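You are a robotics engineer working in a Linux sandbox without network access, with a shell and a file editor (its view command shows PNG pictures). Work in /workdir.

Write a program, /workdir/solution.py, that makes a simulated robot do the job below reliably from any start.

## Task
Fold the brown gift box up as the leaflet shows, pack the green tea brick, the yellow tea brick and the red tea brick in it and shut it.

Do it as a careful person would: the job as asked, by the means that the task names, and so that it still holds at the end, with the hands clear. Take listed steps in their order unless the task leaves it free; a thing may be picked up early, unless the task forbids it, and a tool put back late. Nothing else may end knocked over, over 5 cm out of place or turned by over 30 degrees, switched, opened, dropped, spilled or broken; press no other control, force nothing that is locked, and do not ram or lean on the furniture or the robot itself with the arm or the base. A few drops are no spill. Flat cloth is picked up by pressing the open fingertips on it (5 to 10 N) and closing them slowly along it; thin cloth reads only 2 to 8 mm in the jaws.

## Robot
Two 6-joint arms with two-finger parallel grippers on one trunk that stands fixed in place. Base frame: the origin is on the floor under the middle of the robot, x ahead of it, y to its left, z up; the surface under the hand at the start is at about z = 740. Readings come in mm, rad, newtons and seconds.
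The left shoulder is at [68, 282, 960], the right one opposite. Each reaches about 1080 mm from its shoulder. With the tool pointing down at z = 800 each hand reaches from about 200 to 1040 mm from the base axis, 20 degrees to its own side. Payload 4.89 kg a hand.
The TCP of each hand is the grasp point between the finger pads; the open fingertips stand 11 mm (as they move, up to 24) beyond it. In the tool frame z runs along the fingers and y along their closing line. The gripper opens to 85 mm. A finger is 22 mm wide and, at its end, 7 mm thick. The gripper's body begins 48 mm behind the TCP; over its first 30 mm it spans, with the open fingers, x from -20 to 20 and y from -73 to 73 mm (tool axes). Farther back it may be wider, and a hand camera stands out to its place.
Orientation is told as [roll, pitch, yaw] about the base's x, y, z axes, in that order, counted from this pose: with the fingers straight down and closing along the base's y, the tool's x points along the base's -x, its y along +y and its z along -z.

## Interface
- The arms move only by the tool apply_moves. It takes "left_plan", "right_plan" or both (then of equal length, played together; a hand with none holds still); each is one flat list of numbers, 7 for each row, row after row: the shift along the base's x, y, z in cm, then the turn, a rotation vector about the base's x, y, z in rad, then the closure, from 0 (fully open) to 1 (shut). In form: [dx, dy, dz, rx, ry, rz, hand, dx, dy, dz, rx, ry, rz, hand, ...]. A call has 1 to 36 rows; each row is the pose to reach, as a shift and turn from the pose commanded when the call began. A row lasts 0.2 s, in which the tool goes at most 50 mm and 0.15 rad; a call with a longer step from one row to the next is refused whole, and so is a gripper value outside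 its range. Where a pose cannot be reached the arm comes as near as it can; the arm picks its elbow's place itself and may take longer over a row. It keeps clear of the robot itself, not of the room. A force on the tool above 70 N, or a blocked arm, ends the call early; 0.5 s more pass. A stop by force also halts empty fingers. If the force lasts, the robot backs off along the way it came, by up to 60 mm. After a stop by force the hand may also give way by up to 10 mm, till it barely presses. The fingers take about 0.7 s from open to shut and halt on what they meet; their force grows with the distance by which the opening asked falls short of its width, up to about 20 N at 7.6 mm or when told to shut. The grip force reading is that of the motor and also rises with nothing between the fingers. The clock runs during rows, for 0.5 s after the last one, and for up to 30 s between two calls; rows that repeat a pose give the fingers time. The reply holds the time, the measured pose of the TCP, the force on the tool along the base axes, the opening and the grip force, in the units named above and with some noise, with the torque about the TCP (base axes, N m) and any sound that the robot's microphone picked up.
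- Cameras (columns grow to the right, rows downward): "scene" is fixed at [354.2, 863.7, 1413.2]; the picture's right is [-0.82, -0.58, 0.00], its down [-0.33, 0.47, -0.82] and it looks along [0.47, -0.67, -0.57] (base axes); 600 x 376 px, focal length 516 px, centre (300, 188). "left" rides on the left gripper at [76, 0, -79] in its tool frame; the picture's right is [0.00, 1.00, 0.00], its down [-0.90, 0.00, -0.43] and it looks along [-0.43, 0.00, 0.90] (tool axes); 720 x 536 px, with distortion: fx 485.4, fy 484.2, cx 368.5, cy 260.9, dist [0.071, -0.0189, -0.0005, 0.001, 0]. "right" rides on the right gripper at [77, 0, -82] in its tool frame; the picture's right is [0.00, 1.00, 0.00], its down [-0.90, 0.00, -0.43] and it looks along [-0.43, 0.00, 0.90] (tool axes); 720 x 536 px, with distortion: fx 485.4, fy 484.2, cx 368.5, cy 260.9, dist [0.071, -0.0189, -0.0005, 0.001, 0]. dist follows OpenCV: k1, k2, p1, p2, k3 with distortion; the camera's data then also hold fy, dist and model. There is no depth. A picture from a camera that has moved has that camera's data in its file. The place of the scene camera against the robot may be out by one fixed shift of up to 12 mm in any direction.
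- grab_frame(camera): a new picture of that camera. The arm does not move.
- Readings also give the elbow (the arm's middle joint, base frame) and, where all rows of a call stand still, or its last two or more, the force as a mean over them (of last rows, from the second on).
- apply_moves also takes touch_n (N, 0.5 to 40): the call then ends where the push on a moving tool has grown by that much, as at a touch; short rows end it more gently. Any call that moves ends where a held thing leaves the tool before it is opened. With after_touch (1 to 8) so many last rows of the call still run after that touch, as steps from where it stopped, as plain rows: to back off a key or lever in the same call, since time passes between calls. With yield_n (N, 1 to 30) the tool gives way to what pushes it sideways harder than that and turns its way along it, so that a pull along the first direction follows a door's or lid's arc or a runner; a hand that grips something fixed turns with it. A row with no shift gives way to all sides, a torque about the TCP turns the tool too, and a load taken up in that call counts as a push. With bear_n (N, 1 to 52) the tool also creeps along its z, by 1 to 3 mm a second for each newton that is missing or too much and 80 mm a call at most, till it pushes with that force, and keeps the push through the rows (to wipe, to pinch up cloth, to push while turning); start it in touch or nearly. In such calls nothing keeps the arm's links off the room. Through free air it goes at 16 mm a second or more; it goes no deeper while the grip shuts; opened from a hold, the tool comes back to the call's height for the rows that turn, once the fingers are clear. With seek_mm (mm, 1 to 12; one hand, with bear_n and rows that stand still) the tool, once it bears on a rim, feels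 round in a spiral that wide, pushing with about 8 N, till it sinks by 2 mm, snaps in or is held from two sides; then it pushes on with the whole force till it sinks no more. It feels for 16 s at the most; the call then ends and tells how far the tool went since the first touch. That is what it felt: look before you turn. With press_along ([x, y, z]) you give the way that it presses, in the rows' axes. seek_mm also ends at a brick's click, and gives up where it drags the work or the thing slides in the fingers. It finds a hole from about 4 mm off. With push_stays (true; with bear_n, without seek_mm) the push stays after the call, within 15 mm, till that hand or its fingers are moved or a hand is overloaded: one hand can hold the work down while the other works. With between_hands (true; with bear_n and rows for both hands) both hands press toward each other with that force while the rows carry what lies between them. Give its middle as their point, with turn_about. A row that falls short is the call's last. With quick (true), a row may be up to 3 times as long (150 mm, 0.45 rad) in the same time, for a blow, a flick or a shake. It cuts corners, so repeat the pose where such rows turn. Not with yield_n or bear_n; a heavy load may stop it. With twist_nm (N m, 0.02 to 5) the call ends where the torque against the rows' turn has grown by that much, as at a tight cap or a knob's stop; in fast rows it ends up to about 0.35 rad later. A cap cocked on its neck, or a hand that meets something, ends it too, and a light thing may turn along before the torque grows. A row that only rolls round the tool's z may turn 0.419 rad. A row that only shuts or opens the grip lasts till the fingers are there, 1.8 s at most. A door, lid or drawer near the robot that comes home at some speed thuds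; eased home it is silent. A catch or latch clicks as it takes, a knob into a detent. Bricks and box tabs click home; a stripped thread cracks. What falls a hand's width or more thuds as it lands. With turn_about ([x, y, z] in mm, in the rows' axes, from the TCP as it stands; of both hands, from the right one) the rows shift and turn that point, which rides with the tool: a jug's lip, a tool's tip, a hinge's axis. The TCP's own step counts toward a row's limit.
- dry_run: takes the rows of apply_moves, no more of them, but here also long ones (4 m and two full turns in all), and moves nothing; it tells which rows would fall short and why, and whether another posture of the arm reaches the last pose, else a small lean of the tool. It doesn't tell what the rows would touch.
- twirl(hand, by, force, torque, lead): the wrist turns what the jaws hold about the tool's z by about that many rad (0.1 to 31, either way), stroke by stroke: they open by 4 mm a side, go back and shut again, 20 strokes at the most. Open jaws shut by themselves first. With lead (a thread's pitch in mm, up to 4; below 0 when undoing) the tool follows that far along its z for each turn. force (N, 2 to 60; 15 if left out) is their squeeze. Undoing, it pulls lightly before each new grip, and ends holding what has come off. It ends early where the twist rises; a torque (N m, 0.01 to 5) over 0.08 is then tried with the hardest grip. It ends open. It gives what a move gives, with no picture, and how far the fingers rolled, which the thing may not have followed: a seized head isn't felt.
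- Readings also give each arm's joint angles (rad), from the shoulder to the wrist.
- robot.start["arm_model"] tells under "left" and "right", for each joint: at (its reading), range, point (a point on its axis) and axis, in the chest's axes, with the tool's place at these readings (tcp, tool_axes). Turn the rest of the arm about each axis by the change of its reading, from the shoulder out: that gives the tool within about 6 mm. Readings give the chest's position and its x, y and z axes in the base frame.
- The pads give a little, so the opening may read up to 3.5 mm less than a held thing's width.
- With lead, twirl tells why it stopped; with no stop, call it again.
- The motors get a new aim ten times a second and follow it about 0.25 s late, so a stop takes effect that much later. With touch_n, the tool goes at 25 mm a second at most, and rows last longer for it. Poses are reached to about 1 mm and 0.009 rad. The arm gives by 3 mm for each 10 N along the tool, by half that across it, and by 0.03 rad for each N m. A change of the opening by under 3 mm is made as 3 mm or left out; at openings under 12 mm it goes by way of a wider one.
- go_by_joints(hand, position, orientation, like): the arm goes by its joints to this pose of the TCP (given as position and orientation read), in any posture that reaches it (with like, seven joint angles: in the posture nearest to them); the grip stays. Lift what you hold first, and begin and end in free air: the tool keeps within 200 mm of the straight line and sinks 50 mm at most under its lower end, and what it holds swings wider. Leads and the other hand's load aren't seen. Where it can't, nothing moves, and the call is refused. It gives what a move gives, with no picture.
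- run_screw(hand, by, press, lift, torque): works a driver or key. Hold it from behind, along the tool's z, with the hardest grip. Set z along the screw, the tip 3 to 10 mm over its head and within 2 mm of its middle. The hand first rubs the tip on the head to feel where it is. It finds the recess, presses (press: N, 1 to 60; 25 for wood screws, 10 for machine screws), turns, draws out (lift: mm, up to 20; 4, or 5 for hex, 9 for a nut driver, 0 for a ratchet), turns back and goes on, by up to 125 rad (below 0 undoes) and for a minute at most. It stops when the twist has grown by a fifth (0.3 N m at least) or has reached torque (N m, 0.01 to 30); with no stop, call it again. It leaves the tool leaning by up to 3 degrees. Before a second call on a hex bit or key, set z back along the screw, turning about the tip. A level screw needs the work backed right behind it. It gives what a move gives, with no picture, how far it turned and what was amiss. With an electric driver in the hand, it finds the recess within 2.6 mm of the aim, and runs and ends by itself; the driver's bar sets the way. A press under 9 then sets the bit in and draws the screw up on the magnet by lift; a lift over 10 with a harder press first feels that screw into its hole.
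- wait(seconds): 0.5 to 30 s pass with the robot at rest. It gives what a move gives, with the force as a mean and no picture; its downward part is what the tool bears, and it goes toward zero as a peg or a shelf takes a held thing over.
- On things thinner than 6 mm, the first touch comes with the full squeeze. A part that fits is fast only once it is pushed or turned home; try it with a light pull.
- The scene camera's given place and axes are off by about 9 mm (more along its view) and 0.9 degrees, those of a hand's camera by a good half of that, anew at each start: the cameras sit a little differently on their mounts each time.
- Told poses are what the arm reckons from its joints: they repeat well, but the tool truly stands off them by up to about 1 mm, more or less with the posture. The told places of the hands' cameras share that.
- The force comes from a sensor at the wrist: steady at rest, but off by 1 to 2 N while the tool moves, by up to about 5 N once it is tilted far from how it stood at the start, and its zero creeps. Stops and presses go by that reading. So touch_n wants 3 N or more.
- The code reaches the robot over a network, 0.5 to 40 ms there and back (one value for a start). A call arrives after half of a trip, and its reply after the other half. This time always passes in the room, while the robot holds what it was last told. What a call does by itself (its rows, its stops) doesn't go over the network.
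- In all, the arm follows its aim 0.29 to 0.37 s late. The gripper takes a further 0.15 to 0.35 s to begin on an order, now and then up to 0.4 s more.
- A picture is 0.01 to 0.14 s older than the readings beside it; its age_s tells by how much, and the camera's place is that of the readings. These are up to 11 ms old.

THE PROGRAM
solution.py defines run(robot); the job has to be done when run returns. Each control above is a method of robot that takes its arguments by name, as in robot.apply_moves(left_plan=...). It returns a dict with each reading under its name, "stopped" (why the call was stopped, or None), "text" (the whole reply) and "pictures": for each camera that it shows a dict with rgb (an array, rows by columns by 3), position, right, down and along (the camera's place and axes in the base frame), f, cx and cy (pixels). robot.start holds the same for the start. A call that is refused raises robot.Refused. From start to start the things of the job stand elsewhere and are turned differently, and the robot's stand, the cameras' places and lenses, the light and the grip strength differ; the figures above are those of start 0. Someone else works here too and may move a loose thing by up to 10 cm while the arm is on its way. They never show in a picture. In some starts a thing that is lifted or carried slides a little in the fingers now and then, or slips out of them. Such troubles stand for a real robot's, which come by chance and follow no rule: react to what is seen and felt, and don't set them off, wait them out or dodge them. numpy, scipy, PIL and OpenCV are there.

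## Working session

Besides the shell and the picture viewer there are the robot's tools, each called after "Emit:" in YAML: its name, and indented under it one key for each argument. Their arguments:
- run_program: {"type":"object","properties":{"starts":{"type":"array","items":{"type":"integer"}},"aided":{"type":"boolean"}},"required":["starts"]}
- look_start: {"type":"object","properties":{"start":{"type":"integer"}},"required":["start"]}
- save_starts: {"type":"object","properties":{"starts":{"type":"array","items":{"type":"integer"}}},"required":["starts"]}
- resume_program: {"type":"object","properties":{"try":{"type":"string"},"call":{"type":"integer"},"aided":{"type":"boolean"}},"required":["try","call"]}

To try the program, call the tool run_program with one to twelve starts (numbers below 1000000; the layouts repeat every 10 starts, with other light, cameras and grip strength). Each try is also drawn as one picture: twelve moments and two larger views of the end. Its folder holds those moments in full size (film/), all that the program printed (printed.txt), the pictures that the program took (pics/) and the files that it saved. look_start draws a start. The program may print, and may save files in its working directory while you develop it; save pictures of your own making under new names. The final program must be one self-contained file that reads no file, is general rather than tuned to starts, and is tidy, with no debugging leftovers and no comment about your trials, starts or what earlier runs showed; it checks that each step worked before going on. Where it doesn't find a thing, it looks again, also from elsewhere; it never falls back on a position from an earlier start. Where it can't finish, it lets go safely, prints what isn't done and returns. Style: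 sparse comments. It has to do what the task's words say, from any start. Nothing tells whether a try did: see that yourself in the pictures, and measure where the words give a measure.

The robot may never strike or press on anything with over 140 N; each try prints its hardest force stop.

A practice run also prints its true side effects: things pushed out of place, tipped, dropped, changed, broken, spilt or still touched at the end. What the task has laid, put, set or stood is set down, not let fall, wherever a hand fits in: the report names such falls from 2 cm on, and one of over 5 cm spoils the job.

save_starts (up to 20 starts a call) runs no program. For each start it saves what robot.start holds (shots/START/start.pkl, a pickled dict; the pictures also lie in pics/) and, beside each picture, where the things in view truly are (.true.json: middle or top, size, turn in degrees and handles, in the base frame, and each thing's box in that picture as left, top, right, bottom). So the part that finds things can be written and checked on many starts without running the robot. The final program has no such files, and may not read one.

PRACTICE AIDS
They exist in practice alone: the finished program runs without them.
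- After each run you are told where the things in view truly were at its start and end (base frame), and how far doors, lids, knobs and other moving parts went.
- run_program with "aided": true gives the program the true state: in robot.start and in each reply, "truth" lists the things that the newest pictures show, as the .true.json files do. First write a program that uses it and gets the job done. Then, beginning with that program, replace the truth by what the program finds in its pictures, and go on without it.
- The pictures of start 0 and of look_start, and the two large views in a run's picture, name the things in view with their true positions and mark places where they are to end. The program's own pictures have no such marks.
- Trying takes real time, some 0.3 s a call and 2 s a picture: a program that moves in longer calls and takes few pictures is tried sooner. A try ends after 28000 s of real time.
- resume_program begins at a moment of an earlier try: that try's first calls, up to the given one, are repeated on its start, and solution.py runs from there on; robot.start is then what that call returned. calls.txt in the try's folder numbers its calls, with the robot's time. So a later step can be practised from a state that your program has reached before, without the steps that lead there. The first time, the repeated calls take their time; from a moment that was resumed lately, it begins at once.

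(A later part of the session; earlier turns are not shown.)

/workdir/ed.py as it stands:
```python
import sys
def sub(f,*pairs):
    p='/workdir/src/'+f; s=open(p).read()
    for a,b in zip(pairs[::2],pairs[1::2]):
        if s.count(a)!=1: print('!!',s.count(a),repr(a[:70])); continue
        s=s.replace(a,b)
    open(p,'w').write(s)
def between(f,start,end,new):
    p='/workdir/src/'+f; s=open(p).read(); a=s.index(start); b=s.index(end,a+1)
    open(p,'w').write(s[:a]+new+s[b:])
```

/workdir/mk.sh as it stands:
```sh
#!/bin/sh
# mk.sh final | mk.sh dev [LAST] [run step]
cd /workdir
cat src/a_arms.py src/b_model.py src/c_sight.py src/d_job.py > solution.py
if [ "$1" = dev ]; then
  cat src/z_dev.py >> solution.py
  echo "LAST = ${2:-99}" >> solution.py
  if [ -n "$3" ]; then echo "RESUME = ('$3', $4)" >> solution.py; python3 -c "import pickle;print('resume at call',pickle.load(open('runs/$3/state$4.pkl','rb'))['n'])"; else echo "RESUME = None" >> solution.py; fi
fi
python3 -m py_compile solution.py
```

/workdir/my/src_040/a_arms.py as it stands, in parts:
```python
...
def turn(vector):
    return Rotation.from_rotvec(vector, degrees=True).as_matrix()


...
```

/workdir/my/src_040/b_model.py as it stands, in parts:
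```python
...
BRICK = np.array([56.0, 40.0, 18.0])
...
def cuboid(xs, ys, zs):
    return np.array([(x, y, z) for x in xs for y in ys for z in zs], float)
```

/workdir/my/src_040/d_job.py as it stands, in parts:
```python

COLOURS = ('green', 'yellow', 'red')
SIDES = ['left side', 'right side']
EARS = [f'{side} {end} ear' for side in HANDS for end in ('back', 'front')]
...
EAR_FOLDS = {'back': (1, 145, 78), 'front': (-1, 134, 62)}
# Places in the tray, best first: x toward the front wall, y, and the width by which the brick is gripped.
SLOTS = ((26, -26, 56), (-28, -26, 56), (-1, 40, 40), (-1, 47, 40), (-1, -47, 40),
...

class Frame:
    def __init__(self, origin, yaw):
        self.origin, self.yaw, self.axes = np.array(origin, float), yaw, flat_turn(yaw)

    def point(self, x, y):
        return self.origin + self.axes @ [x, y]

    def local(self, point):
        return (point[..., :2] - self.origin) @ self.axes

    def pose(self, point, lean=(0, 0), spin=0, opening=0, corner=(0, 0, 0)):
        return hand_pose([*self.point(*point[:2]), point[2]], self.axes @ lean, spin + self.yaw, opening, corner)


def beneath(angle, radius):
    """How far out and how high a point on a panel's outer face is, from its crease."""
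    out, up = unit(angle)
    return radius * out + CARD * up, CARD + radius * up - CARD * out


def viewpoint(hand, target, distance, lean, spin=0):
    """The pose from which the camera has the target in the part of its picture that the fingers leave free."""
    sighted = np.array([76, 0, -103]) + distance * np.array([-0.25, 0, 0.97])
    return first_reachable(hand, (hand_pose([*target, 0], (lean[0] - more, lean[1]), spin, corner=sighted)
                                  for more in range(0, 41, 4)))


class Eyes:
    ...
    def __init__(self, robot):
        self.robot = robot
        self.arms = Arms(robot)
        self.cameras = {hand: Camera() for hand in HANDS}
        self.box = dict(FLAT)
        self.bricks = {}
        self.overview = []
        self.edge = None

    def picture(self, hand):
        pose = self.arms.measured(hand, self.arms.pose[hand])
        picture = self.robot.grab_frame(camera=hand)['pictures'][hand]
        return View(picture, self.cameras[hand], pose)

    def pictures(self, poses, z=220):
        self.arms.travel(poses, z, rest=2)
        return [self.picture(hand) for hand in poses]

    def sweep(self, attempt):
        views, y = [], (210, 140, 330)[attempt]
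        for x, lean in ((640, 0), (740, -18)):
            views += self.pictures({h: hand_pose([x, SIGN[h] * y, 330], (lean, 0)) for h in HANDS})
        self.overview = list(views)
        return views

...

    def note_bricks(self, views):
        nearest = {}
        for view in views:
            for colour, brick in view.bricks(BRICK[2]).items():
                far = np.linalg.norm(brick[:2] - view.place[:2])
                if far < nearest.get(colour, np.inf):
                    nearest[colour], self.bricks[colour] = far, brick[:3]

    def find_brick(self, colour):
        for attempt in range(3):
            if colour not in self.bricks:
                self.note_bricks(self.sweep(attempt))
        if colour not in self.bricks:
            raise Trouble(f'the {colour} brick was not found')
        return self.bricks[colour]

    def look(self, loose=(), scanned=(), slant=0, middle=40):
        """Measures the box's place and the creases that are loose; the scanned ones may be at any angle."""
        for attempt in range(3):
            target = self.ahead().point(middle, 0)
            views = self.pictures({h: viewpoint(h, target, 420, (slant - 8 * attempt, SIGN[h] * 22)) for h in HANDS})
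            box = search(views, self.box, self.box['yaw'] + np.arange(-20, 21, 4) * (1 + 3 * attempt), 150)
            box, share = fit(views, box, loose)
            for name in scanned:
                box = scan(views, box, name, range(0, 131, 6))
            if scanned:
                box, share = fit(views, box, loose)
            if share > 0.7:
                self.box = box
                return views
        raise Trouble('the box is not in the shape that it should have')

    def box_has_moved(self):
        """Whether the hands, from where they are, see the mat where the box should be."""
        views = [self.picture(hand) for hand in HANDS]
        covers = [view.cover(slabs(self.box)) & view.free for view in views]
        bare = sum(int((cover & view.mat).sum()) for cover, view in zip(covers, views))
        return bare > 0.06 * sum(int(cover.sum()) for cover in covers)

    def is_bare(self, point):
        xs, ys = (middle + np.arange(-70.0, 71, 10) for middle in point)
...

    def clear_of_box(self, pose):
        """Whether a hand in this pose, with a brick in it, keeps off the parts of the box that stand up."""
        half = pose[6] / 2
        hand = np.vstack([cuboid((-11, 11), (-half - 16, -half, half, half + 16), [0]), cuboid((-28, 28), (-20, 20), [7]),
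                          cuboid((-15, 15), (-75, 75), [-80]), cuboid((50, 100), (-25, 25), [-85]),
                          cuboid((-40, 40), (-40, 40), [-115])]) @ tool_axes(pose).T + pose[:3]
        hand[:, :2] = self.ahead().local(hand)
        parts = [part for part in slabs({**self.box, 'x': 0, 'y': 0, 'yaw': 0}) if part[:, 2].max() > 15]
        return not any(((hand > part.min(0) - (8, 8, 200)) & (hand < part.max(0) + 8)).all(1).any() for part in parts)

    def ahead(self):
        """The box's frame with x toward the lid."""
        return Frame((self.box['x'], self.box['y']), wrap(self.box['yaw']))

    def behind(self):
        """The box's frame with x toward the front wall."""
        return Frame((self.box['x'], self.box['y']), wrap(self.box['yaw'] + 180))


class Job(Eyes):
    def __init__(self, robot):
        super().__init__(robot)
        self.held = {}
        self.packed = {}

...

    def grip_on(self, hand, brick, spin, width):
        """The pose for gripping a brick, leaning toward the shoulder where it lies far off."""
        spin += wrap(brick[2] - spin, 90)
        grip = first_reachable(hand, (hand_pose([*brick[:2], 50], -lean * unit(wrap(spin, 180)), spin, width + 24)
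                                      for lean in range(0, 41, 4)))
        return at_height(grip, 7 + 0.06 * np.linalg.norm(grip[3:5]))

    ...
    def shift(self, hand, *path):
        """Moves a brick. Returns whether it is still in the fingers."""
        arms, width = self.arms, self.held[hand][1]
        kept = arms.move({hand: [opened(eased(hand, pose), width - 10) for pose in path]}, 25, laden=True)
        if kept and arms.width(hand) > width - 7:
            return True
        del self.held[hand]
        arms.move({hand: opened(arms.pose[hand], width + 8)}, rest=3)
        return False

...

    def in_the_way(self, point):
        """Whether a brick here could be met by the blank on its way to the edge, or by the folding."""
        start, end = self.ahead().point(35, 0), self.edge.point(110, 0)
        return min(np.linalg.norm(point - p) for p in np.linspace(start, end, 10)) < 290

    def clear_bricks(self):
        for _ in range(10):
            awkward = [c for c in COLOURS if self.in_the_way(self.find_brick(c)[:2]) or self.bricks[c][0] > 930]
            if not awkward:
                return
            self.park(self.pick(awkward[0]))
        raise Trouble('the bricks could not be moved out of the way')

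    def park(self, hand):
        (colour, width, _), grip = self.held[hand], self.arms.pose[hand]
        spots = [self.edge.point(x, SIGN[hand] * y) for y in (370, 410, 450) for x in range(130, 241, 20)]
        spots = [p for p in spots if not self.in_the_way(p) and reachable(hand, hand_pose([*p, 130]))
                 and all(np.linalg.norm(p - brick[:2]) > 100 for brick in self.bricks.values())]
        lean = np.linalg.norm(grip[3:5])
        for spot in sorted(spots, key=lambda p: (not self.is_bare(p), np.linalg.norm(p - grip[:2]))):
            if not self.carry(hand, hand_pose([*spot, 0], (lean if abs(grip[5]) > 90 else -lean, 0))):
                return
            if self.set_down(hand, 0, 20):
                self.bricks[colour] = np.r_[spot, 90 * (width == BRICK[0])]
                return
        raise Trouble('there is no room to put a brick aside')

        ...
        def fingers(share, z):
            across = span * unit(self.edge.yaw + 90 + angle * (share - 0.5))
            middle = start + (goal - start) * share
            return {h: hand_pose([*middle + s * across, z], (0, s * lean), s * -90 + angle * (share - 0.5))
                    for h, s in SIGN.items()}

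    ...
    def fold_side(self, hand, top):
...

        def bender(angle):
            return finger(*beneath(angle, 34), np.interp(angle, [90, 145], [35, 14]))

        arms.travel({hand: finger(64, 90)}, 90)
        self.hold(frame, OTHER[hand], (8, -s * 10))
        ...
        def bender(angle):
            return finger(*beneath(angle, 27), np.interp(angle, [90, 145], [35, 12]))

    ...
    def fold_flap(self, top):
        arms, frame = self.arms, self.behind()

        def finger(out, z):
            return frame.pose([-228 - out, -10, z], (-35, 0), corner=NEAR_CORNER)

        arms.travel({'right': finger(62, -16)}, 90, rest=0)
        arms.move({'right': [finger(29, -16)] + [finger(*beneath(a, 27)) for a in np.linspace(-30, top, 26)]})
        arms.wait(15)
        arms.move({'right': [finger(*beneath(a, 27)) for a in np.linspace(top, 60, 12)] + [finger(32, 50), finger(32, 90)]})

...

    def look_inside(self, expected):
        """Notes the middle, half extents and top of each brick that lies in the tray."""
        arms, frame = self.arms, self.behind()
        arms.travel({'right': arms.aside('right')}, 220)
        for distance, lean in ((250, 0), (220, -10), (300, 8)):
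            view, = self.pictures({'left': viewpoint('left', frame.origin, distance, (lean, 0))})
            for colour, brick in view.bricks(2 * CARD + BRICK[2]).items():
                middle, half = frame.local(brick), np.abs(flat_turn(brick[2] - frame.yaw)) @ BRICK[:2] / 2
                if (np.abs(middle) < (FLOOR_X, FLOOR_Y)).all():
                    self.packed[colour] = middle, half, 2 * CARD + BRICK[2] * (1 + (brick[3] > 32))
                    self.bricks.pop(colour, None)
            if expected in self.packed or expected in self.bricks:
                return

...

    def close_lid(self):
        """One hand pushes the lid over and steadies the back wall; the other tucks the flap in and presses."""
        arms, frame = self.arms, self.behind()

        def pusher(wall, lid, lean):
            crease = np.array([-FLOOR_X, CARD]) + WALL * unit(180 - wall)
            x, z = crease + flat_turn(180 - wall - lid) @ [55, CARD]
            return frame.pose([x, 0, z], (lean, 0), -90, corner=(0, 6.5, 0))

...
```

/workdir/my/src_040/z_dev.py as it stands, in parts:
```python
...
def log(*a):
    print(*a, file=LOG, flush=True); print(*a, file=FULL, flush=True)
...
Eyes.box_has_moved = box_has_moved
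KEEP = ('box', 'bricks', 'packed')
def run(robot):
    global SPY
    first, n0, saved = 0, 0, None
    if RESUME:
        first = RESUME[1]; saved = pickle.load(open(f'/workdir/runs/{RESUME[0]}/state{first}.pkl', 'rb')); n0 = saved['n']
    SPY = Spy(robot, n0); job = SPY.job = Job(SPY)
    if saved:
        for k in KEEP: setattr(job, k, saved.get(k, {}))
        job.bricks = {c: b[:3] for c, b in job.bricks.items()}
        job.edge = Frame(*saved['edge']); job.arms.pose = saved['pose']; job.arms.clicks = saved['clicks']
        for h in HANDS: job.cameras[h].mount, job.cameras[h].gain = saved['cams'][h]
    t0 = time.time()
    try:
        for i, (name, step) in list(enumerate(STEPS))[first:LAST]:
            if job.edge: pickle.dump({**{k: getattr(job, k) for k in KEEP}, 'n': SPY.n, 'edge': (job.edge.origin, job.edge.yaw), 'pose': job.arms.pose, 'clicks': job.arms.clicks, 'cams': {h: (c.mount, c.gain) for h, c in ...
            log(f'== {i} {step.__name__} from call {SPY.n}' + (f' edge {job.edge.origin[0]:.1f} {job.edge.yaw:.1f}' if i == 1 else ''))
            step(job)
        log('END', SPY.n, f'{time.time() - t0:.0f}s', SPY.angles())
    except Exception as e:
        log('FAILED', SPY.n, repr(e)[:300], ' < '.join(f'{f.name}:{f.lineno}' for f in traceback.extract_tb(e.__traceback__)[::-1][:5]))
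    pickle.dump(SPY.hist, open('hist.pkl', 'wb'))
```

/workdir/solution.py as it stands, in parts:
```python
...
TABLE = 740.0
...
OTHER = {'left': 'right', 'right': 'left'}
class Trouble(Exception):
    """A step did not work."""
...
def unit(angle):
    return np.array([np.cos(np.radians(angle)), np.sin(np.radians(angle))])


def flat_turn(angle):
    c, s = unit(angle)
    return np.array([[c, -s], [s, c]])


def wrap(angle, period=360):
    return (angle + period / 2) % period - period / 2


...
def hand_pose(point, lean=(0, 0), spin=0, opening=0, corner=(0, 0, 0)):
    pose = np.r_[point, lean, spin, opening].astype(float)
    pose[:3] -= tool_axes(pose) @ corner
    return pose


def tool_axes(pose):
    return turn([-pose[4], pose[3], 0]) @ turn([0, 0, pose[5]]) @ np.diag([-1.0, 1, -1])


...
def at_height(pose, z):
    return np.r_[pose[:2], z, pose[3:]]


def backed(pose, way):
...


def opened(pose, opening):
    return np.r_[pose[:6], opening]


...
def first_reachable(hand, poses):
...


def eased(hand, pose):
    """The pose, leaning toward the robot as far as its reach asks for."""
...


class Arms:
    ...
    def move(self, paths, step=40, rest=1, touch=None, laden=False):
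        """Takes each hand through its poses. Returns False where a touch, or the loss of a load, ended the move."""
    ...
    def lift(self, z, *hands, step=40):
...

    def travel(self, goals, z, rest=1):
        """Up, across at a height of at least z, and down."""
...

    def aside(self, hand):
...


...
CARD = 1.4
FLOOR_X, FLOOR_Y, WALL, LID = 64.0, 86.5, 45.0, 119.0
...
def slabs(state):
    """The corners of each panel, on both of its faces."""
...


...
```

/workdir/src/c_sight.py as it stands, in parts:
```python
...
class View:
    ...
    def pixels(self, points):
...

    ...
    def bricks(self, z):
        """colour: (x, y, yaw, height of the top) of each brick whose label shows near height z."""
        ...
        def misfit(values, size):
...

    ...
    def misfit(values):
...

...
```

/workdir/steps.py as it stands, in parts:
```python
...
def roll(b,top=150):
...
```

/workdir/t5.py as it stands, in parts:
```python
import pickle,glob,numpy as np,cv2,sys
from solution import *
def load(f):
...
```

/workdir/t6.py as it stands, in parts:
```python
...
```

```bash
cd /workdir && python3 - <<'EOF'
from ed import *
between('c_sight.py','        def misfit(values, size):','\n\ndef search','''        def misfit(values, size, top):
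            corners = cuboid(*np.outer(size / 2 - 0.8, (-1, 1))) @ turn([0, 0, values[2]]).T
            corners = self.pixels(corners + [*values[:2], top - size[2] / 2])
            hull = corners[cv2.convexHull(corners.astype(np.float32), returnPoints=False)[:, 0]]
            out = (np.roll(hull, -1, 0) - hull)[:, ::-1] * [1, -1]
            return (((points[:, None] - hull) * out).sum(2) / np.linalg.norm(out, axis=1)).max(1) + 0.7

        lies = [(BRICK, z), (BRICK, z + BRICK[2])]
        lies += [(size, z - BRICK[2] + size[2]) for size in (BRICK[[0, 2, 1]], BRICK[[1, 2, 0]])]
        fits = [(least_squares(misfit, [*spread.mean(0), yaw], args=lie, loss='soft_l1', max_nfev=25), lie[1])
                for lie in lies for yaw in (0, 60, 120)]
        best, top = min(fits, key=lambda found: found[0].cost)
        return np.r_[best.x, top]
''')
EOF
sh mk.sh final; python3 t6.py | cut -c1-130 | sed 's/array//'
```

```text
v222.pkl green [706.5  25.4  -0.5  18. ] err (([ 1.5,  0.4, -0.5, -3. ]), 180) 0.10s False eye [616.   0. 245.]
v236.pkl green [706.5  25.4  -0.5  18. ] err  0.10s False eye [616.  -0. 245.]
v250.pkl green [707.2  25.8  -0.3  18. ] err  0.09s False eye [616.   0. 245.]
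v250.pkl red [659.1  -0.8 183.   36. ] err  0.11s False eye [616.   0. 245.]
v302.pkl green [ 808.5 -369.8   90.2   18. ] err (([0.5, 0.2, 0.2, 0. ]), 0) 0.09s True eye [ 729. -369.  221.]
v302.pkl yellow [ 906.1 -369.4    0.1   18. ] err (([1.1, 0.6, 0.1, 0. ]), 0) 0.08s True eye [ 729. -369.  221.]
v304.pkl green [ 808.4 -369.7   90.1   18. ] err (([0.4, 0.3, 0.1, 0. ]), 0) 0.09s True eye [ 732. -370.  133.]
v304.pkl yellow [ 886.4 -369.3   90.3   56. ] err (([-18.6,   0.7, -89.7,  38. ]), 0) 0.10s False eye [ 732. -370.  133.]
v313.pkl green [806.6  15.4   0.3  40. ] err (([ -0.4, -11.6,   0.3, -46. ]), 0) 0.10s False eye [807. 104. 175.]
v319.pkl green [809.5  27.8 180.4  18. ] err (([ 2.5, -0.2,  0.4, -3. ]), 0) 0.09s True eye [574. 108. 340.]
v320.pkl green [810.   31.    0.7  18. ] err (([ 3. ,  3. ,  0.7, -3. ]), 0) 0.09s True eye [ 576. -185.  340.]
v320.pkl red [899.4 359.7 103.4  18. ] err (([ -4.6, -11.3, -76.6,   0. ]), 0) 0.09s False eye [ 576. -185.  340.]
v323.pkl green [808.7  30.8  -1.2  18. ] err (([ 1.7,  2.8, -1.2, -3. ]), 0) 0.10s True eye [717.   2. 245.]
v325.pkl yellow [ 905.7 -369.8  179.7   18. ] err (([ 0.7,  0.2, -0.3,  0. ]), 0) 0.11s True eye [ 907. -293.  221.]
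v327.pkl yellow [ 905.6 -369.4  179.9   18. ] err (([ 0.6,  0.6, -0.1,  0. ]), 0) 0.09s True eye [ 906. -292.  133.]
v334.pkl green [809.6  27.5  -0.6  18. ] err (([ 2.6, -0.5, -0.6, -3. ]), 0) 0.09s True eye [574. 108. 339.]
v335.pkl green [809.9  31.4   0.4  18. ] err (([ 2.9,  3.4,  0.4, -3. ]), 0) 0.09s True eye [ 576. -185.  339.]
v335.pkl yellow [ 917.6 -329.5   57.2   18. ] err (([ -9.4,  -1.5, -89.8,   0. ]), 0) 0.08s True eye [ 576. -185.  339.]
v335.pkl red [902.7 373.3 -17.1  18. ] err (([ -1.3,   2.3, -17.1,   0. ]), 0) 0.08s False eye [ 576. -185.  339.]
v338.pkl green [803.4  28.6   0.5  36. ] err (([-3.6,  0.6,  0.5, 15. ]), 0) 0.10s True eye [717.   2. 245.]
v340.pkl green [809.5  31.1  -1.3  18. ] err (([ 2.5,  3.1, -1.3, -3. ]), 0) 0.11s True eye [688.   1. 203.]
v342.pkl green [804.   28.9  -0.   36. ] err (([-3. ,  0.9, -0. , 15. ]), 0) 0.11s True eye [724.   1. 297.]
v344.pkl green [786.5  31.9 -14.   56. ] err (([-20.5,   3.9, -14. ,  35. ]), 0) 0.09s True eye [562. 211. 435.]
v344.pkl red [903.6 371.5   1.7  18. ] err (([-0.4,  0.5,  1.7,  0. ]), 0) 0.10s True eye [562. 211. 435.]
v345.pkl green [809.   31.3 180.2  18. ] err (([ 2. ,  3.3,  0.2, -3. ]), 0) 0.08s True eye [ 564. -209.  435.]
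v345.pkl yellow [ 921.8 -338.2  -26.7   40. ] err (([ -5.2, -10.2,   6.3,  22. ]), 0) 0.08s True eye [ 564. -209.  435.]
v347.pkl green [809.1  26.6  -0.4  18. ] err (([ 2.1, -1.4, -0.4, -3. ]), 0) 0.10s True eye [634. 211. 407.]
v347.pkl red [905.2 371.7   2.   18. ] err (([1.2, 0.7, 2. , 0. ]), 0) 0.08s True eye [634. 211. 407.]
v348.pkl green [808.9  30.6   0.3  18. ] err (([ 1.9,  2.6,  0.3, -3. ]), 0) 0.09s True eye [ 635. -208.  406.]
v348.pkl yellow [ 927.8 -327.5  -33.6   18. ] err (([ 0.8,  0.5, -0.6,  0. ]), 0) 0.08s True eye [ 635. -208.  406.]
v350.pkl yellow [ 927.8 -326.9  147.7   18. ] err (([0.8, 1.1, 0.7, 0. ]), 0) 0.10s True eye [ 886. -392.  220.]
v352.pkl yellow [ 927.4 -327.   -32.7   18. ] err (([0.4, 1. , 0.3, 0. ]), 0) 0.09s True eye [ 887. -392.  132.]
v361.pkl green [807.4  29.6   0.   18. ] err (([ 0.4,  1.6,  0. , -3. ]), 0) 0.11s True eye [807.  51. 175.]
v361.pkl yellow [806.5 -36.7 179.9  40. ] err (([ -0.5, -10.7,  -0.1, -46. ]), 0) 0.09s False eye [807.  51. 175.]
v367.pkl green [809.5  27.2 179.2  18. ] err (([ 2.5, -0.8, -0.8, -3. ]), 0) 0.08s True eye [574. 108. 340.]
v367.pkl yellow [809.9 -27.3  -0.9  18. ] err (([ 1.9, -1.3, -0.9, -3. ]), 0) 0.07s True eye [574. 108. 340.]
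v368.pkl green [809.9  33.4   3.4  18. ] err (([ 2.9,  5.4,  3.4, -3. ]), 0) 0.08s True eye [ 576. -185.  339.]
v368.pkl yellow [809.6 -24.   -0.6  18. ] err (([ 1.6,  2. , -0.6, -3. ]), 0) 0.09s True eye [ 576. -185.  339.]
v368.pkl red [901.7 371.7 -34.6  18. ] err (([ -2.3,   0.7, -34.6,   0. ]), 0) 0.08s False eye [ 576. -185.  339.]
v371.pkl green [803.1  28.5   0.3  36. ] err (([-3.9,  0.5,  0.3, 15. ]), 0) 0.09s True eye [716.   1. 245.]
v371.pkl yellow [809.2 -24.5 181.1  18. ] err (([ 1.2,  1.5,  1.1, -3. ]), 0) 0.10s True eye [716.   1. 245.]
v373.pkl red [905.1 372.6   0.4  18. ] err (([1.1, 1.6, 0.4, 0. ]), 0) 0.09s True eye [827. 371. 227.]
v375.pkl red [904.7 373.2 180.4  18. ] err (([0.7, 2.2, 0.4, 0. ]), 0) 0.09s True eye [827. 372. 139.]
```

```bash
cd /workdir && python3 - <<'EOF'
from ed import *
sub('c_sight.py','key=lambda found: found[0].cost)','key=lambda found: found[0].cost * (1 if found[1] == z else 1.7))')
between('d_job.py','# Places in the tray, best first','\n\nclass Frame','''# Each brick's place in the tray: x toward the front wall, y, and the width by which it is gripped to go there.
SLOTS = {'green': (24, -26, 56), 'yellow': (-28, -26, 56), 'red': (-1, 40, 40)}
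''')
sub('d_job.py',
"COLOURS = ('green', 'yellow', 'red')\n","",
'''        self.bricks = {}
        self.overview''','''        self.bricks = {}
        self.fallen = set()
        self.overview''')
between('d_job.py','    def note_bricks(','    def look(self','''    def note_bricks(self, views):
        nearest = {}
        for view in views:
            for colour, brick in view.bricks(BRICK[2]).items():
                far = np.linalg.norm(brick[:2] - view.place[:2])
                if far < nearest.get(colour, np.inf):
                    nearest[colour], self.bricks[colour] = far, brick[:3]

    def sight(self, view, colour, near, bottom=0):
        """x, y, yaw and top of a brick. One that has fallen need not show its label."""
        z = max(bottom, 2 * CARD * self.in_tray(near)) + BRICK[2]
        seen = view.bricks(z).get(colour)
        return view.unlabelled_brick(colour, z, self.box) if seen is None and colour in self.fallen else seen

    def spot(self, colour, near):
        """Looks down on the place where a brick should be."""
        hand = 'left' if near[1] > 0 else 'right'
        self.bricks.pop(colour, None)
        self.arms.travel({OTHER[hand]: self.arms.aside(OTHER[hand])}, 220)
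        for lean in ((12, 0), (-10, 15), (0, -15)):
            view, = self.pictures({hand: viewpoint(hand, near, 300, lean)})
            seen = self.sight(view, colour, near)
            if seen is not None:
                self.bricks[colour] = seen[:3]
                return seen
        return None

    def find_brick(self, colour):
        for attempt in range(3):
            if colour not in self.bricks:
                views = self.sweep(attempt)
                self.note_bricks(views)
                for view in views:
                    seen = None if colour in self.bricks else self.sight(view, colour, view.place)
                    if seen is not None:
                        self.spot(colour, seen[:2])
        if colour not in self.bricks:
            raise Trouble(f'the {colour} brick was not found')
        return self.bricks[colour]

''')
between('d_job.py','    def clear_of_box(','    def ahead(self)','''    def in_tray(self, point):
        return bool((np.abs(self.ahead().local(point)) < (FLOOR_X, FLOOR_Y)).all())

    def clear_of_box(self, pose, laden=False):
        """Whether a hand in this pose keeps off the parts of the box that stand up."""
        half, margin = pose[6] / 2, 8 if laden else 3
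        hand = [cuboid((-11, 11), (-half - 14, -half, half, half + 14), [0]), cuboid((-15, 15), (-75, 75), [-80]),
                cuboid((50, 100), (-25, 25), [-85]), cuboid((-40, 40), (-40, 40), [-115])]
        hand = np.vstack(hand + [cuboid((-28, 28), (-20, 20), [7])] * laden) @ tool_axes(pose).T + pose[:3]
        hand[:, :2] = self.ahead().local(hand)
        parts = [part for part in slabs({**self.box, 'x': 0, 'y': 0, 'yaw': 0}) if part[:, 2].max() > 15]
        return not any(((hand > part.min(0) - (margin, margin, 200)) & (hand < part.max(0) + margin)).all(1).any()
                       for part in parts)

''')
sub('d_job.py',"self.packed = {}","self.packed = set()")
between('d_job.py','    def grip_on(','    def in_the_way(','''    def grip_on(self, hand, brick, spin, opening):
        """The pose for gripping a brick, leaning toward the shoulder where it lies far off."""
        spin += wrap(brick[2] - spin, 90)
        grip = first_reachable(hand, (hand_pose([*brick[:2], 50], -lean * unit(wrap(spin, 180)), spin, opening)
                                      for lean in range(0, 41, 4)))
        return at_height(grip, 7 + 0.06 * np.linalg.norm(grip[3:5]))

    def ways_to_grip(self, hand, brick, wanted):
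        """Spin, opening and width of each grip that the box leaves room for, the best first."""
        ways = []
        for k in range(4):
            spin, width = wrap(brick[2] + 90 * k), BRICK[1 - k % 2]
            ways += [(spin, opening, width) for opening in (width + 24, width + 10)
                     if abs(spin) < 140 and self.clear_of_box(self.grip_on(hand, brick, spin, opening))][:1]
        return sorted(ways, key=lambda way: (way[2] != wanted, abs(way[0])))

    def approach(self, hand, colour, spin, opening):
        """Brings the open hand over a brick, looking twice. Returns the brick unless it has gone elsewhere."""
        arms, brick = self.arms, self.bricks[colour]
        above = backed(self.grip_on(hand, brick, spin, opening), 120)
        arms.travel({OTHER[hand]: arms.aside(OTHER[hand]), hand: eased(hand, above)}, 220, rest=2)
        for nearer in (True, False):
            seen = self.sight(self.picture(hand), colour, brick)
            if seen is None:
                self.spot(colour, brick[:2])
                return None
            self.bricks[colour] = seen[:3]
            if seen[3] > 30:
                return seen
            if np.linalg.norm(seen[:2] - brick[:2]) > (25 if nearer else 8):
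                return None
            brick = seen
            if nearer:
                grip = self.grip_on(hand, brick, spin, opening)
                arms.move({hand: [eased(hand, backed(grip, 75)), backed(grip, 32)]}, rest=3)
        return brick

    def pick(self, colour, wanted=None):
        """Takes up a brick, by the width wanted if that can be done, and returns the hand that holds it."""
        arms, misses = self.arms, 0
        for _ in range(14):
            brick = self.find_brick(colour)
            hand = 'left' if brick[1] > 0 else 'right'
            ways = self.ways_to_grip(hand, brick, wanted)
            if misses < len(ways):
                spin, opening, width = ways[misses]
                brick = self.approach(hand, colour, spin, opening)
                if brick is None:
                    continue
            if misses >= len(ways) or brick[3] > 30:
                self.rake(colour)
                misses = 0
                continue
            grip = self.grip_on(hand, brick, spin, opening)
            arms.move({hand: backed(grip, 26)}, rest=0)
            if arms.move({hand: grip}, 4, touch=6):
                arms.move({hand: opened(grip, width - 10)}, rest=3)
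                if abs(arms.width(hand) - width) < 4:
                    self.held[hand] = colour, width, grip[2]
                    del self.bricks[colour]
                    return hand
                arms.move({hand: grip}, rest=3)
            arms.lift(60, hand, step=15)
            misses += 1
        raise Trouble(f'the {colour} brick could not be gripped')

    def rake(self, colour):
        """Draws a brick into the open by a fingertip on its top, which also lays it flat."""
        arms, frame = self.arms, self.behind()
        brick = self.spot(colour, self.bricks[colour][:2])
        if brick is None:
            return
        way = frame.point(*SLOTS['red'][:2]) - brick[:2]
        if not self.in_tray(brick):
            away = brick[:2] - frame.origin
            way = 50 * away / np.linalg.norm(away)
            way[0] = max(way[0], self.edge.origin[0] + 70 - brick[0])
        if brick[3] > 39.5:
            way = unit(brick[2] + 90) * np.copysign(30, way @ unit(brick[2] + 90))
        way *= max(1, 20 / np.linalg.norm(way))
        hand = 'left' if brick[1] > 0 else 'right'
        finger = eased(hand, hand_pose([*brick[:2], 68], spin=wrap(np.degrees(np.arctan2(way[1], way[0])) + 90, 180)))
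        arms.travel({OTHER[hand]: arms.aside(OTHER[hand]), hand: finger}, 220)
        if not arms.move({hand: at_height(finger, 10)}, 3, touch=3):
            pressing = at_height(arms.pose[hand], arms.pose[hand][2] - 1.5)
            arms.move({hand: [pressing, pressing + np.r_[way, 0, 0, 0, 0, 0]]}, 6)
        arms.lift(90, hand, step=15)
        self.fallen.add(colour)
        self.spot(colour, brick[:2] + way)

    def shift(self, hand, *path):
        """Moves a brick. Returns whether it is still in the fingers."""
        arms, (colour, width, _) = self.arms, self.held[hand]
        kept = arms.move({hand: [opened(eased(hand, pose), width - 10) for pose in path]}, 25, laden=True)
        if kept and arms.width(hand) > width - 7:
            return True
        self.recover(hand)
        return False

    def recover(self, hand):
        """Looks for the brick that has slipped from this hand."""
        arms, (colour, width, _) = self.arms, self.held.pop(hand)
        self.fallen.add(colour)
        arms.move({hand: opened(arms.pose[hand], width + 6)}, rest=3)
        self.spot(colour, arms.pose[hand][:2])

    def carry(self, hand, *goals):
        """Takes a brick over each goal in turn, as low as the box allows. Returns whether it is still held."""
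        for goal in goals:
            start = self.arms.pose[hand]
            for z in (35, 72, 175):
                way = at_height(start, z), opened(at_height(goal, z), start[6])
                if all(self.clear_of_box(eased(hand, pose), laden=True) for pose in np.linspace(*way, 40)):
                    break
            if not self.shift(hand, *way):
                return False
        return True

    def set_down(self, hand, surface, clearance):
        """Lowers the brick and lets it go. Returns False if it slips, or if something is in the way."""
        arms, (_, width, height) = self.arms, self.held[hand]
        above, goal = arms.pose[hand], at_height(arms.pose[hand], surface + height - 0.5)
        arms.move({hand: goal}, 4, touch=5, laden=True)
        if arms.width(hand) < width - 7:
            self.recover(hand)
            return False
        if arms.pose[hand][2] > goal[2] + 12:
            self.shift(hand, above)
            return False
        arms.move({hand: opened(arms.pose[hand], width + clearance)}, rest=3)
        del self.held[hand]
        arms.lift(70, hand, step=12)
        return True

''')
sub('d_job.py',
"awkward = [c for c in COLOURS if","awkward = [c for c in SLOTS if",
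'''            if not self.carry(hand, hand_pose([*spot, 0], (lean if abs(grip[5]) > 90 else -lean, 0))):
                return
            if self.set_down(hand, 0, 20):
                self.bricks[colour] = np.r_[spot, 90 * (width == BRICK[0])]
                return
''','''            above = hand_pose([*spot, 0], (lean if abs(grip[5]) > 90 else -lean, 0))
            if self.carry(hand, above) and self.set_down(hand, 0, 20):
                self.bricks[colour] = np.r_[spot, 90 * (width == BRICK[0])]
            if hand not in self.held:
                return
''')
between('d_job.py','    def look_inside(','    def close_lid(','''    def check_packed(self):
        """Looks into the tray. A brick that doesn't lie flat in its place has to be taken again."""
        arms, frame, seen = self.arms, self.behind(), {}
        arms.travel({'right': arms.aside('right')}, 220)
        for distance, lean in ((250, 0), (220, -10), (300, 8)):
            if self.packed - set(seen):
                view, = self.pictures({'left': viewpoint('left', frame.origin, distance, (lean, 0))})
                sights = {colour: self.sight(view, colour, frame.origin) for colour in self.packed}
                seen.update({colour: brick for colour, brick in sights.items() if brick is not None})
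        for colour in sorted(self.packed):
            brick, slot = seen.get(colour), SLOTS[colour][:2]
            if brick is not None and brick[3] < 33:
                half = np.abs(flat_turn(brick[2] - frame.yaw)) @ BRICK[:2] / 2
                if (np.abs(frame.local(brick) - slot) + half < BRICK[1::-1] / 2 + 9).all():
                    continue
            self.packed.remove(colour)
            self.fallen.add(colour)
            self.spot(colour, frame.point(*slot))

    def put_in(self, colour):
        arms, frame, (x, y, width) = self.arms, self.behind(), SLOTS[colour]
        hand = self.pick(colour, width)
        grip, spin = arms.pose[hand], -180 if width == BRICK[0] else -90
        if np.linalg.norm(grip[3:5]) > 2 or self.held[hand][1] != width:
            self.park(hand)
            return
        start = frame.local(grip)
        way = [(*start * min(1, 190 / np.linalg.norm(start)), spin)]
        if start[0] < -FLOOR_X - 20:
            first = max(start[0], -300) if start[1] < -140 else -300
            way = [(first, -160, -235), (-70, -160, -235), (x, -140, spin)]
        if not self.carry(hand, *(frame.pose([a, b, 0], spin=s) for a, b, s in way)):
            return
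        now, goal = arms.pose[hand], frame.pose([x, y, 0], spin=spin)
        seen = self.sight(self.picture(hand), colour, now, now[2] - self.held[hand][2])
        if seen is not None:
            goal[:2] -= np.clip(seen[:2] - now[:2], -10, 10)
        if self.carry(hand, goal) and self.set_down(hand, 2 * CARD, 6):
            self.packed.add(colour)
        elif hand in self.held:
            self.park(hand)

    def pack(self):
        for _ in range(14):
            missing = [colour for colour in SLOTS if colour not in self.packed]
            if not missing:
                return
            self.put_in(min(missing, key=lambda colour: not self.in_tray(self.find_brick(colour))))
            self.look(['back wall', 'flap'], slant=-15)
            if not any(self.in_tray(brick) for brick in self.bricks.values()):
                self.check_packed()
        raise Trouble('the bricks could not all be put in')

''')
sub('z_dev.py',"KEEP = ('box', 'bricks', 'packed')","""_unl = View.unlabelled_brick
def unlabelled_brick(self, colour, z, state):
    p = _unl(self, colour, z, state); o = ''
    if p is not None and SPY.B:
        t = min(SPY.B, key=lambda t: np.hypot(*(p[:2] - t['centre'][:2]))); o = f"err{np.r_[p[:2] - t['centre'][:2], wrap(p[2] - t['yaw'], 180), p[3] - (t['foot_top_z'][1] - TABLE)]} tilt{t['tilt']}"
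    log(f'  [{SPY.n}] bare z{z:.0f}', colour, p, o); return p
View.unlabelled_brick = unlabelled_brick
def traced(name):
    f = getattr(Job, name)
    def g(self, *a):
        log(f'  [{SPY.n}] >{name}', *a); return f(self, *a)
    setattr(Job, name, g)
for _n in ('rake', 'recover', 'park', 'put_in', 'spot'): traced(_n)
KEEP = ('box', 'bricks', 'packed')""",
"        job.bricks = {c","        job.packed = set(job.packed)\n        job.bricks = {c")
EOF
sh mk.sh final; grep -n COLOURS solution.py; sed -i 's/^from solution import \*/from solution import *\nCOLOURS=list(SLOTS)/' t5.py; awk 'length>120' solution.py
```

```text
        arms.move({'right': [finger(*beneath(a, 27)) for a in np.linspace(top, 60, 12)] + [finger(32, 50), finger(32, 90)]})
```

```bash
cd /workdir && python3 - <<'EOF'
from ed import *
sub('d_job.py',
"            way[0] = max(way[0], self.edge.origin[0] + 70 - brick[0])\n","            way[0] = np.clip(way[0], self.edge.origin[0] + 70 - brick[0], max(0, 900 - brick[0]))\n",
"at_height(finger, 10)}, 3, touch=3)","at_height(finger, 10)}, 3, touch=4)",
"""        arms.move({'right': [finger(*beneath(a, 27)) for a in np.linspace(top, 60, 12)] + [finger(32, 50), finger(32, 90)]})""",
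"""        arms.move({'right': [bender(a) for a in np.linspace(top, 60, 12)] + [finger(32, 50), finger(32, 90)]})""",
"""[finger(29, -16)] + [finger(*beneath(a, 27)) for a in""","""[finger(29, -16)] + [bender(a) for a in""",
"""        arms.travel({'right': finger(62, -16)}, 90, rest=0)""","""        def bender(angle):
            return finger(*beneath(angle, 27))

        arms.travel({'right': finger(62, -16)}, 90, rest=0)""",
"        arms, (colour, width, _) = self.arms, self.held[hand]\n        kept","        arms, width = self.arms, self.held[hand][1]\n        kept")
EOF
cat > my/exp_drop.py <<'EOF'

_carry, DONE = Job.carry, set()
def carry(self, hand, *goals):
    colour, width, _ = self.held[hand]
    if colour in DONE or len(goals) > 1 or not self.in_tray(goals[0]) or self.in_tray(self.arms.pose[hand]) or not self.box['front wall']:
        return _carry(self, hand, *goals)
    DONE.add(colour)
    rng = np.random.default_rng(int(abs(self.edge.origin[0]) * 1000) + len(DONE) + SEED)
    path = np.linspace(at_height(self.arms.pose[hand], 0), opened(goals[0], self.arms.pose[hand][6]), 200)
    cross = next(i for i, p in enumerate(path) if self.in_tray(p)); step = np.linalg.norm(path[1, :2] - path[0, :2])
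    off = rng.uniform(-22, 40); goal = path[int(np.clip(cross + off / step, 0, 199))]
    self.shift(hand, at_height(self.arms.pose[hand], 72), at_height(goal, 72))
    self.arms.move({hand: opened(self.arms.pose[hand], width + 10)}, rest=5)
    log(f'  [{SPY.n}] DROP', colour, round(off))
    self.recover(hand)
    return False
Job.carry = carry
EOF
sh mk.sh dev 99 040_start27 11; cat my/exp_drop.py >> solution.py; echo "SEED = 0" >> solution.py
```

```text
resume at call 206
```

Emit:
resume_program:
  try: "040_start27"
  call: 206
  aided: true

```text
start 27: the program ran to its end; ended at 1142 s after 202 calls; force stops 0; side effects: none; picture: runs/042_start27/film.png
truly, at the start (base frame, mm): brown gift box middle [774.0, 102.0, 741.0], turned -159.0 degrees; tea brick middle [736.0, -190.0, 749.0], turned 12.0 degrees; brown gift box inside top [775.0, 101.0, 743.0], turned -159.0 degrees; tea brick middle [811.0, -279.0, 749.0], turned 98.0 degrees; tea brick middle [908.0, 383.0, 749.0], turned 78.0 degrees; brown gift box right back ear middle [703.0, -17.0, 741.0], turned to 0.0 degrees (shut 90.0, open 0.0); brown gift box right lid wing middle [742.0, -93.0, 741.0], turned to 0.0 degrees (shut 90.0, open 0.0); brown gift box right side middle [672.0, 64.0, 741.0], turned to 0.0 degrees (shut 90.0, open 0.0); brown gift box inner wall middle [725.0, 231.0, 741.0], turned to 0.0 degrees (shut 90.0, open 0.0); brown gift box wall top middle [734.0, 208.0, 741.0], turned to -0.0 degrees (shut 90.0, open 0.0); brown gift box right front ear middle [641.0, 147.0, 741.0], turned to -0.0 degrees (shut 90.0, open 0.0); brown gift box front wall middle [744.0, 183.0, 741.0], turned to -0.0 degrees (shut 90.0, open 0.0); brown gift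 box lid middle [833.0, -55.0, 741.0], turned to -0.0 degrees (shut 90.0, open 0.0); brown gift box back wall middle [805.0, 21.0, 741.0], turned to -0.0 degrees (shut 90.0, open 0.0); brown gift box lid flap middle [861.0, -127.0, 741.0], turned to 0.0 degrees (shut 90.0, open 0.0); brown gift box left front ear middle [845.0, 224.0, 741.0], turned to -0.0 degrees (shut 90.0, open 0.0)
truly, at the end (base frame, mm): brown gift box middle [699.0, 5.0, 741.0], turned 179.0 degrees; brown gift box right front ear middle [642.0, 66.0, 763.0], turned to 89.6 degrees (shut 90.0, open 0.0); brown gift box right back ear middle [638.0, -56.0, 763.0], turned to 89.5 degrees (shut 90.0, open 0.0); brown gift box right lid wing middle [617.0, 1.0, 770.0], turned to 90.3 degrees (shut 90.0, open 0.0); brown gift box right side middle [613.0, 6.0, 764.0], turned to 91.7 degrees (shut 90.0, open 0.0); brown gift box wall top middle [700.0, 66.0, 787.0], turned to 85.0 degrees (shut 90.0, open 0.0); brown gift box lid flap middle [699.0, 58.0, 769.0], turned to 86.8 degrees (shut 90.0, open 0.0); brown gift box front wall middle [700.0, 69.0, 764.0], turned to 89.4 degrees (shut 90.0, open 0.0); brown gift box lid middle [699.0, -2.0, 787.0], turned to 92.6 degrees (shut 90.0, open 0.0); brown gift box inner wall middle [699.0, 62.0, 765.0], turned to 94.1 degrees (shut 90.0, open 0.0); brown gift box back wall middle [698.0, -60.0, 764.0], turned to 87.1 degrees (shut 90.0, open 0.0); brown gift box left side middle [785.0, 4.0, 764.0], turned to 91.7 degrees (shut 90.0, open 0.0)
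truly, parts that move: brown gift box right back ear turns from 90 (shut) to 0 (open) degrees: 0 at the start, 0 to 90.1 on the way, 89.5 at the end; brown gift box right lid wing turns from 90 (shut) to 0 (open) degrees: 0 at the start, 0 to 91.4 on the way, 90.3 at the end; brown gift box right side turns from 90 (shut) to 0 (open) degrees: 0 at the start, 0 to 91.7 on the way, 91.7 at the end; brown gift box inner wall turns from 90 (shut) to 0 (open) degrees: 0 at the start, 0 to 94.1 on the way, 94.1 at the end; brown gift box wall top turns from 90 (shut) to 0 (open) degrees: -0 at the start, -0 to 85 on the way, 85 at the end; brown gift box right front ear turns from 90 (shut) to 0 (open) degrees: -0 at the start, -0 to 89.6 on the way, 89.6 at the end; brown gift box front wall turns from 90 (shut) to 0 (open) degrees: -0 at the start, -0 to 89.4 on the way, 89.4 at the end; brown gift box lid turns from 90 (shut) to 0 (open) degrees: -0 at the start, -0 to 92.6 on the way, 92.6 at the end
```

```bash
cd /workdir; grep -v ' fit ' runs/042_start27/log.txt | cut -c1-200
```

```text
== 11 pack from call 206
  [206] >put_in green
  [219] DROP green 39
  [219] >recover right
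  [220] >spot green [726.5  27.8]
  [226] >put_in green
  [232] STOP stopped in row 3 (left hand): the force on the tool changed by as much as was asked; the commanded pose now li
  [233] >rake green
  [233] >spot green [729.5  24.7]
  [238] STOP stopped in row 19 (left hand): the force on the tool changed by as much as was asked; the commanded pose now l
  [240] >spot green [639.4  -1.1]
  [249] STOP stopped in row 4 (left hand): the force on the tool changed by as much as was asked; the commanded pose now li
  [257] >park right
  [266] >put_in green
  [288] >put_in yellow
  [301] DROP yellow -18
  [301] >recover right
  [302] >spot yellow [800.4 -27.1]
  [305] bare z18 yellow [860.4 -27.  178.6  18. ] err[0.4 1.  0.6 0. ] tilt180
  [311] >put_in yellow
  [313] bare z18 yellow [860.  -26.6 178.4  18. ] err[-0.   1.4  0.4  0. ] tilt180
  [315] bare z18 yellow [859.8 -26.2 178.6  18. ] err[-0.2  1.8  0.6  0. ] tilt180
  [320] bare z83 yellow [859.7 -26.4  -0.6  83. ] err[-0.3 -0.4  0.4 -3. ] tilt180
  [330] bare z21 yellow [723.3 -25.7 180.4  20.8] err[ 0.3  0.3  0.4 -0.2] tilt180
  [330] >put_in red
  [341] DROP red -3
  [341] >recover left
  [342] >spot red [708.9  68. ]
  [345] bare z18 red [704.3 107.2 181.5  18. ] err[-0.7 -0.8  0.5  0. ] tilt180
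  [351] bare z21 yellow [723.3 -25.6 180.2  20.8] err[ 0.3  0.4  0.2 -0.2] tilt180
  [351] >put_in red
  [353] bare z18 red [704.3 105.9 181.3  18. ] err[-0.7 -2.1  0.3  0. ] tilt180
  [355] bare z18 red [704.7 106.  181.2  18. ] err[-0.3 -2.   0.2  0. ] tilt180
  [358] >park left
  [368] bare z21 yellow [723.1 -25.7 180.3  20.8] err[ 0.1  0.3  0.3 -0.2] tilt180
  [368] >put_in red
  [370] bare z18 red [701.4 371.4  90.4  18. ] err[-1.6  0.4  0.4  0. ] tilt180
  [372] bare z18 red [701.  371.1  90.5  18. ] err[-2.   0.1  0.5  0. ] tilt180
  [377] bare z46 red [699.4 192.2  -0.3  46. ] err[ 0.4  0.2 -0.3 -1. ] tilt180
  [387] bare z21 yellow [723.8 -25.8 180.1  20.8] err[ 0.8  0.2  0.1 -0.2] tilt180
  [387] bare z21 red [657.1  -0.   -0.3  20.8] err[ 1.1 -0.  -0.3 -0.2] tilt180
== 12 shut from call 387
END 408 437s BW=87 FW=89 IW=94 LBE=90? LFE=90? LW=89 LS=92? LID=93 FL=87 RBE=90 RFE=90 RW=90 RS=92 WT=85
```

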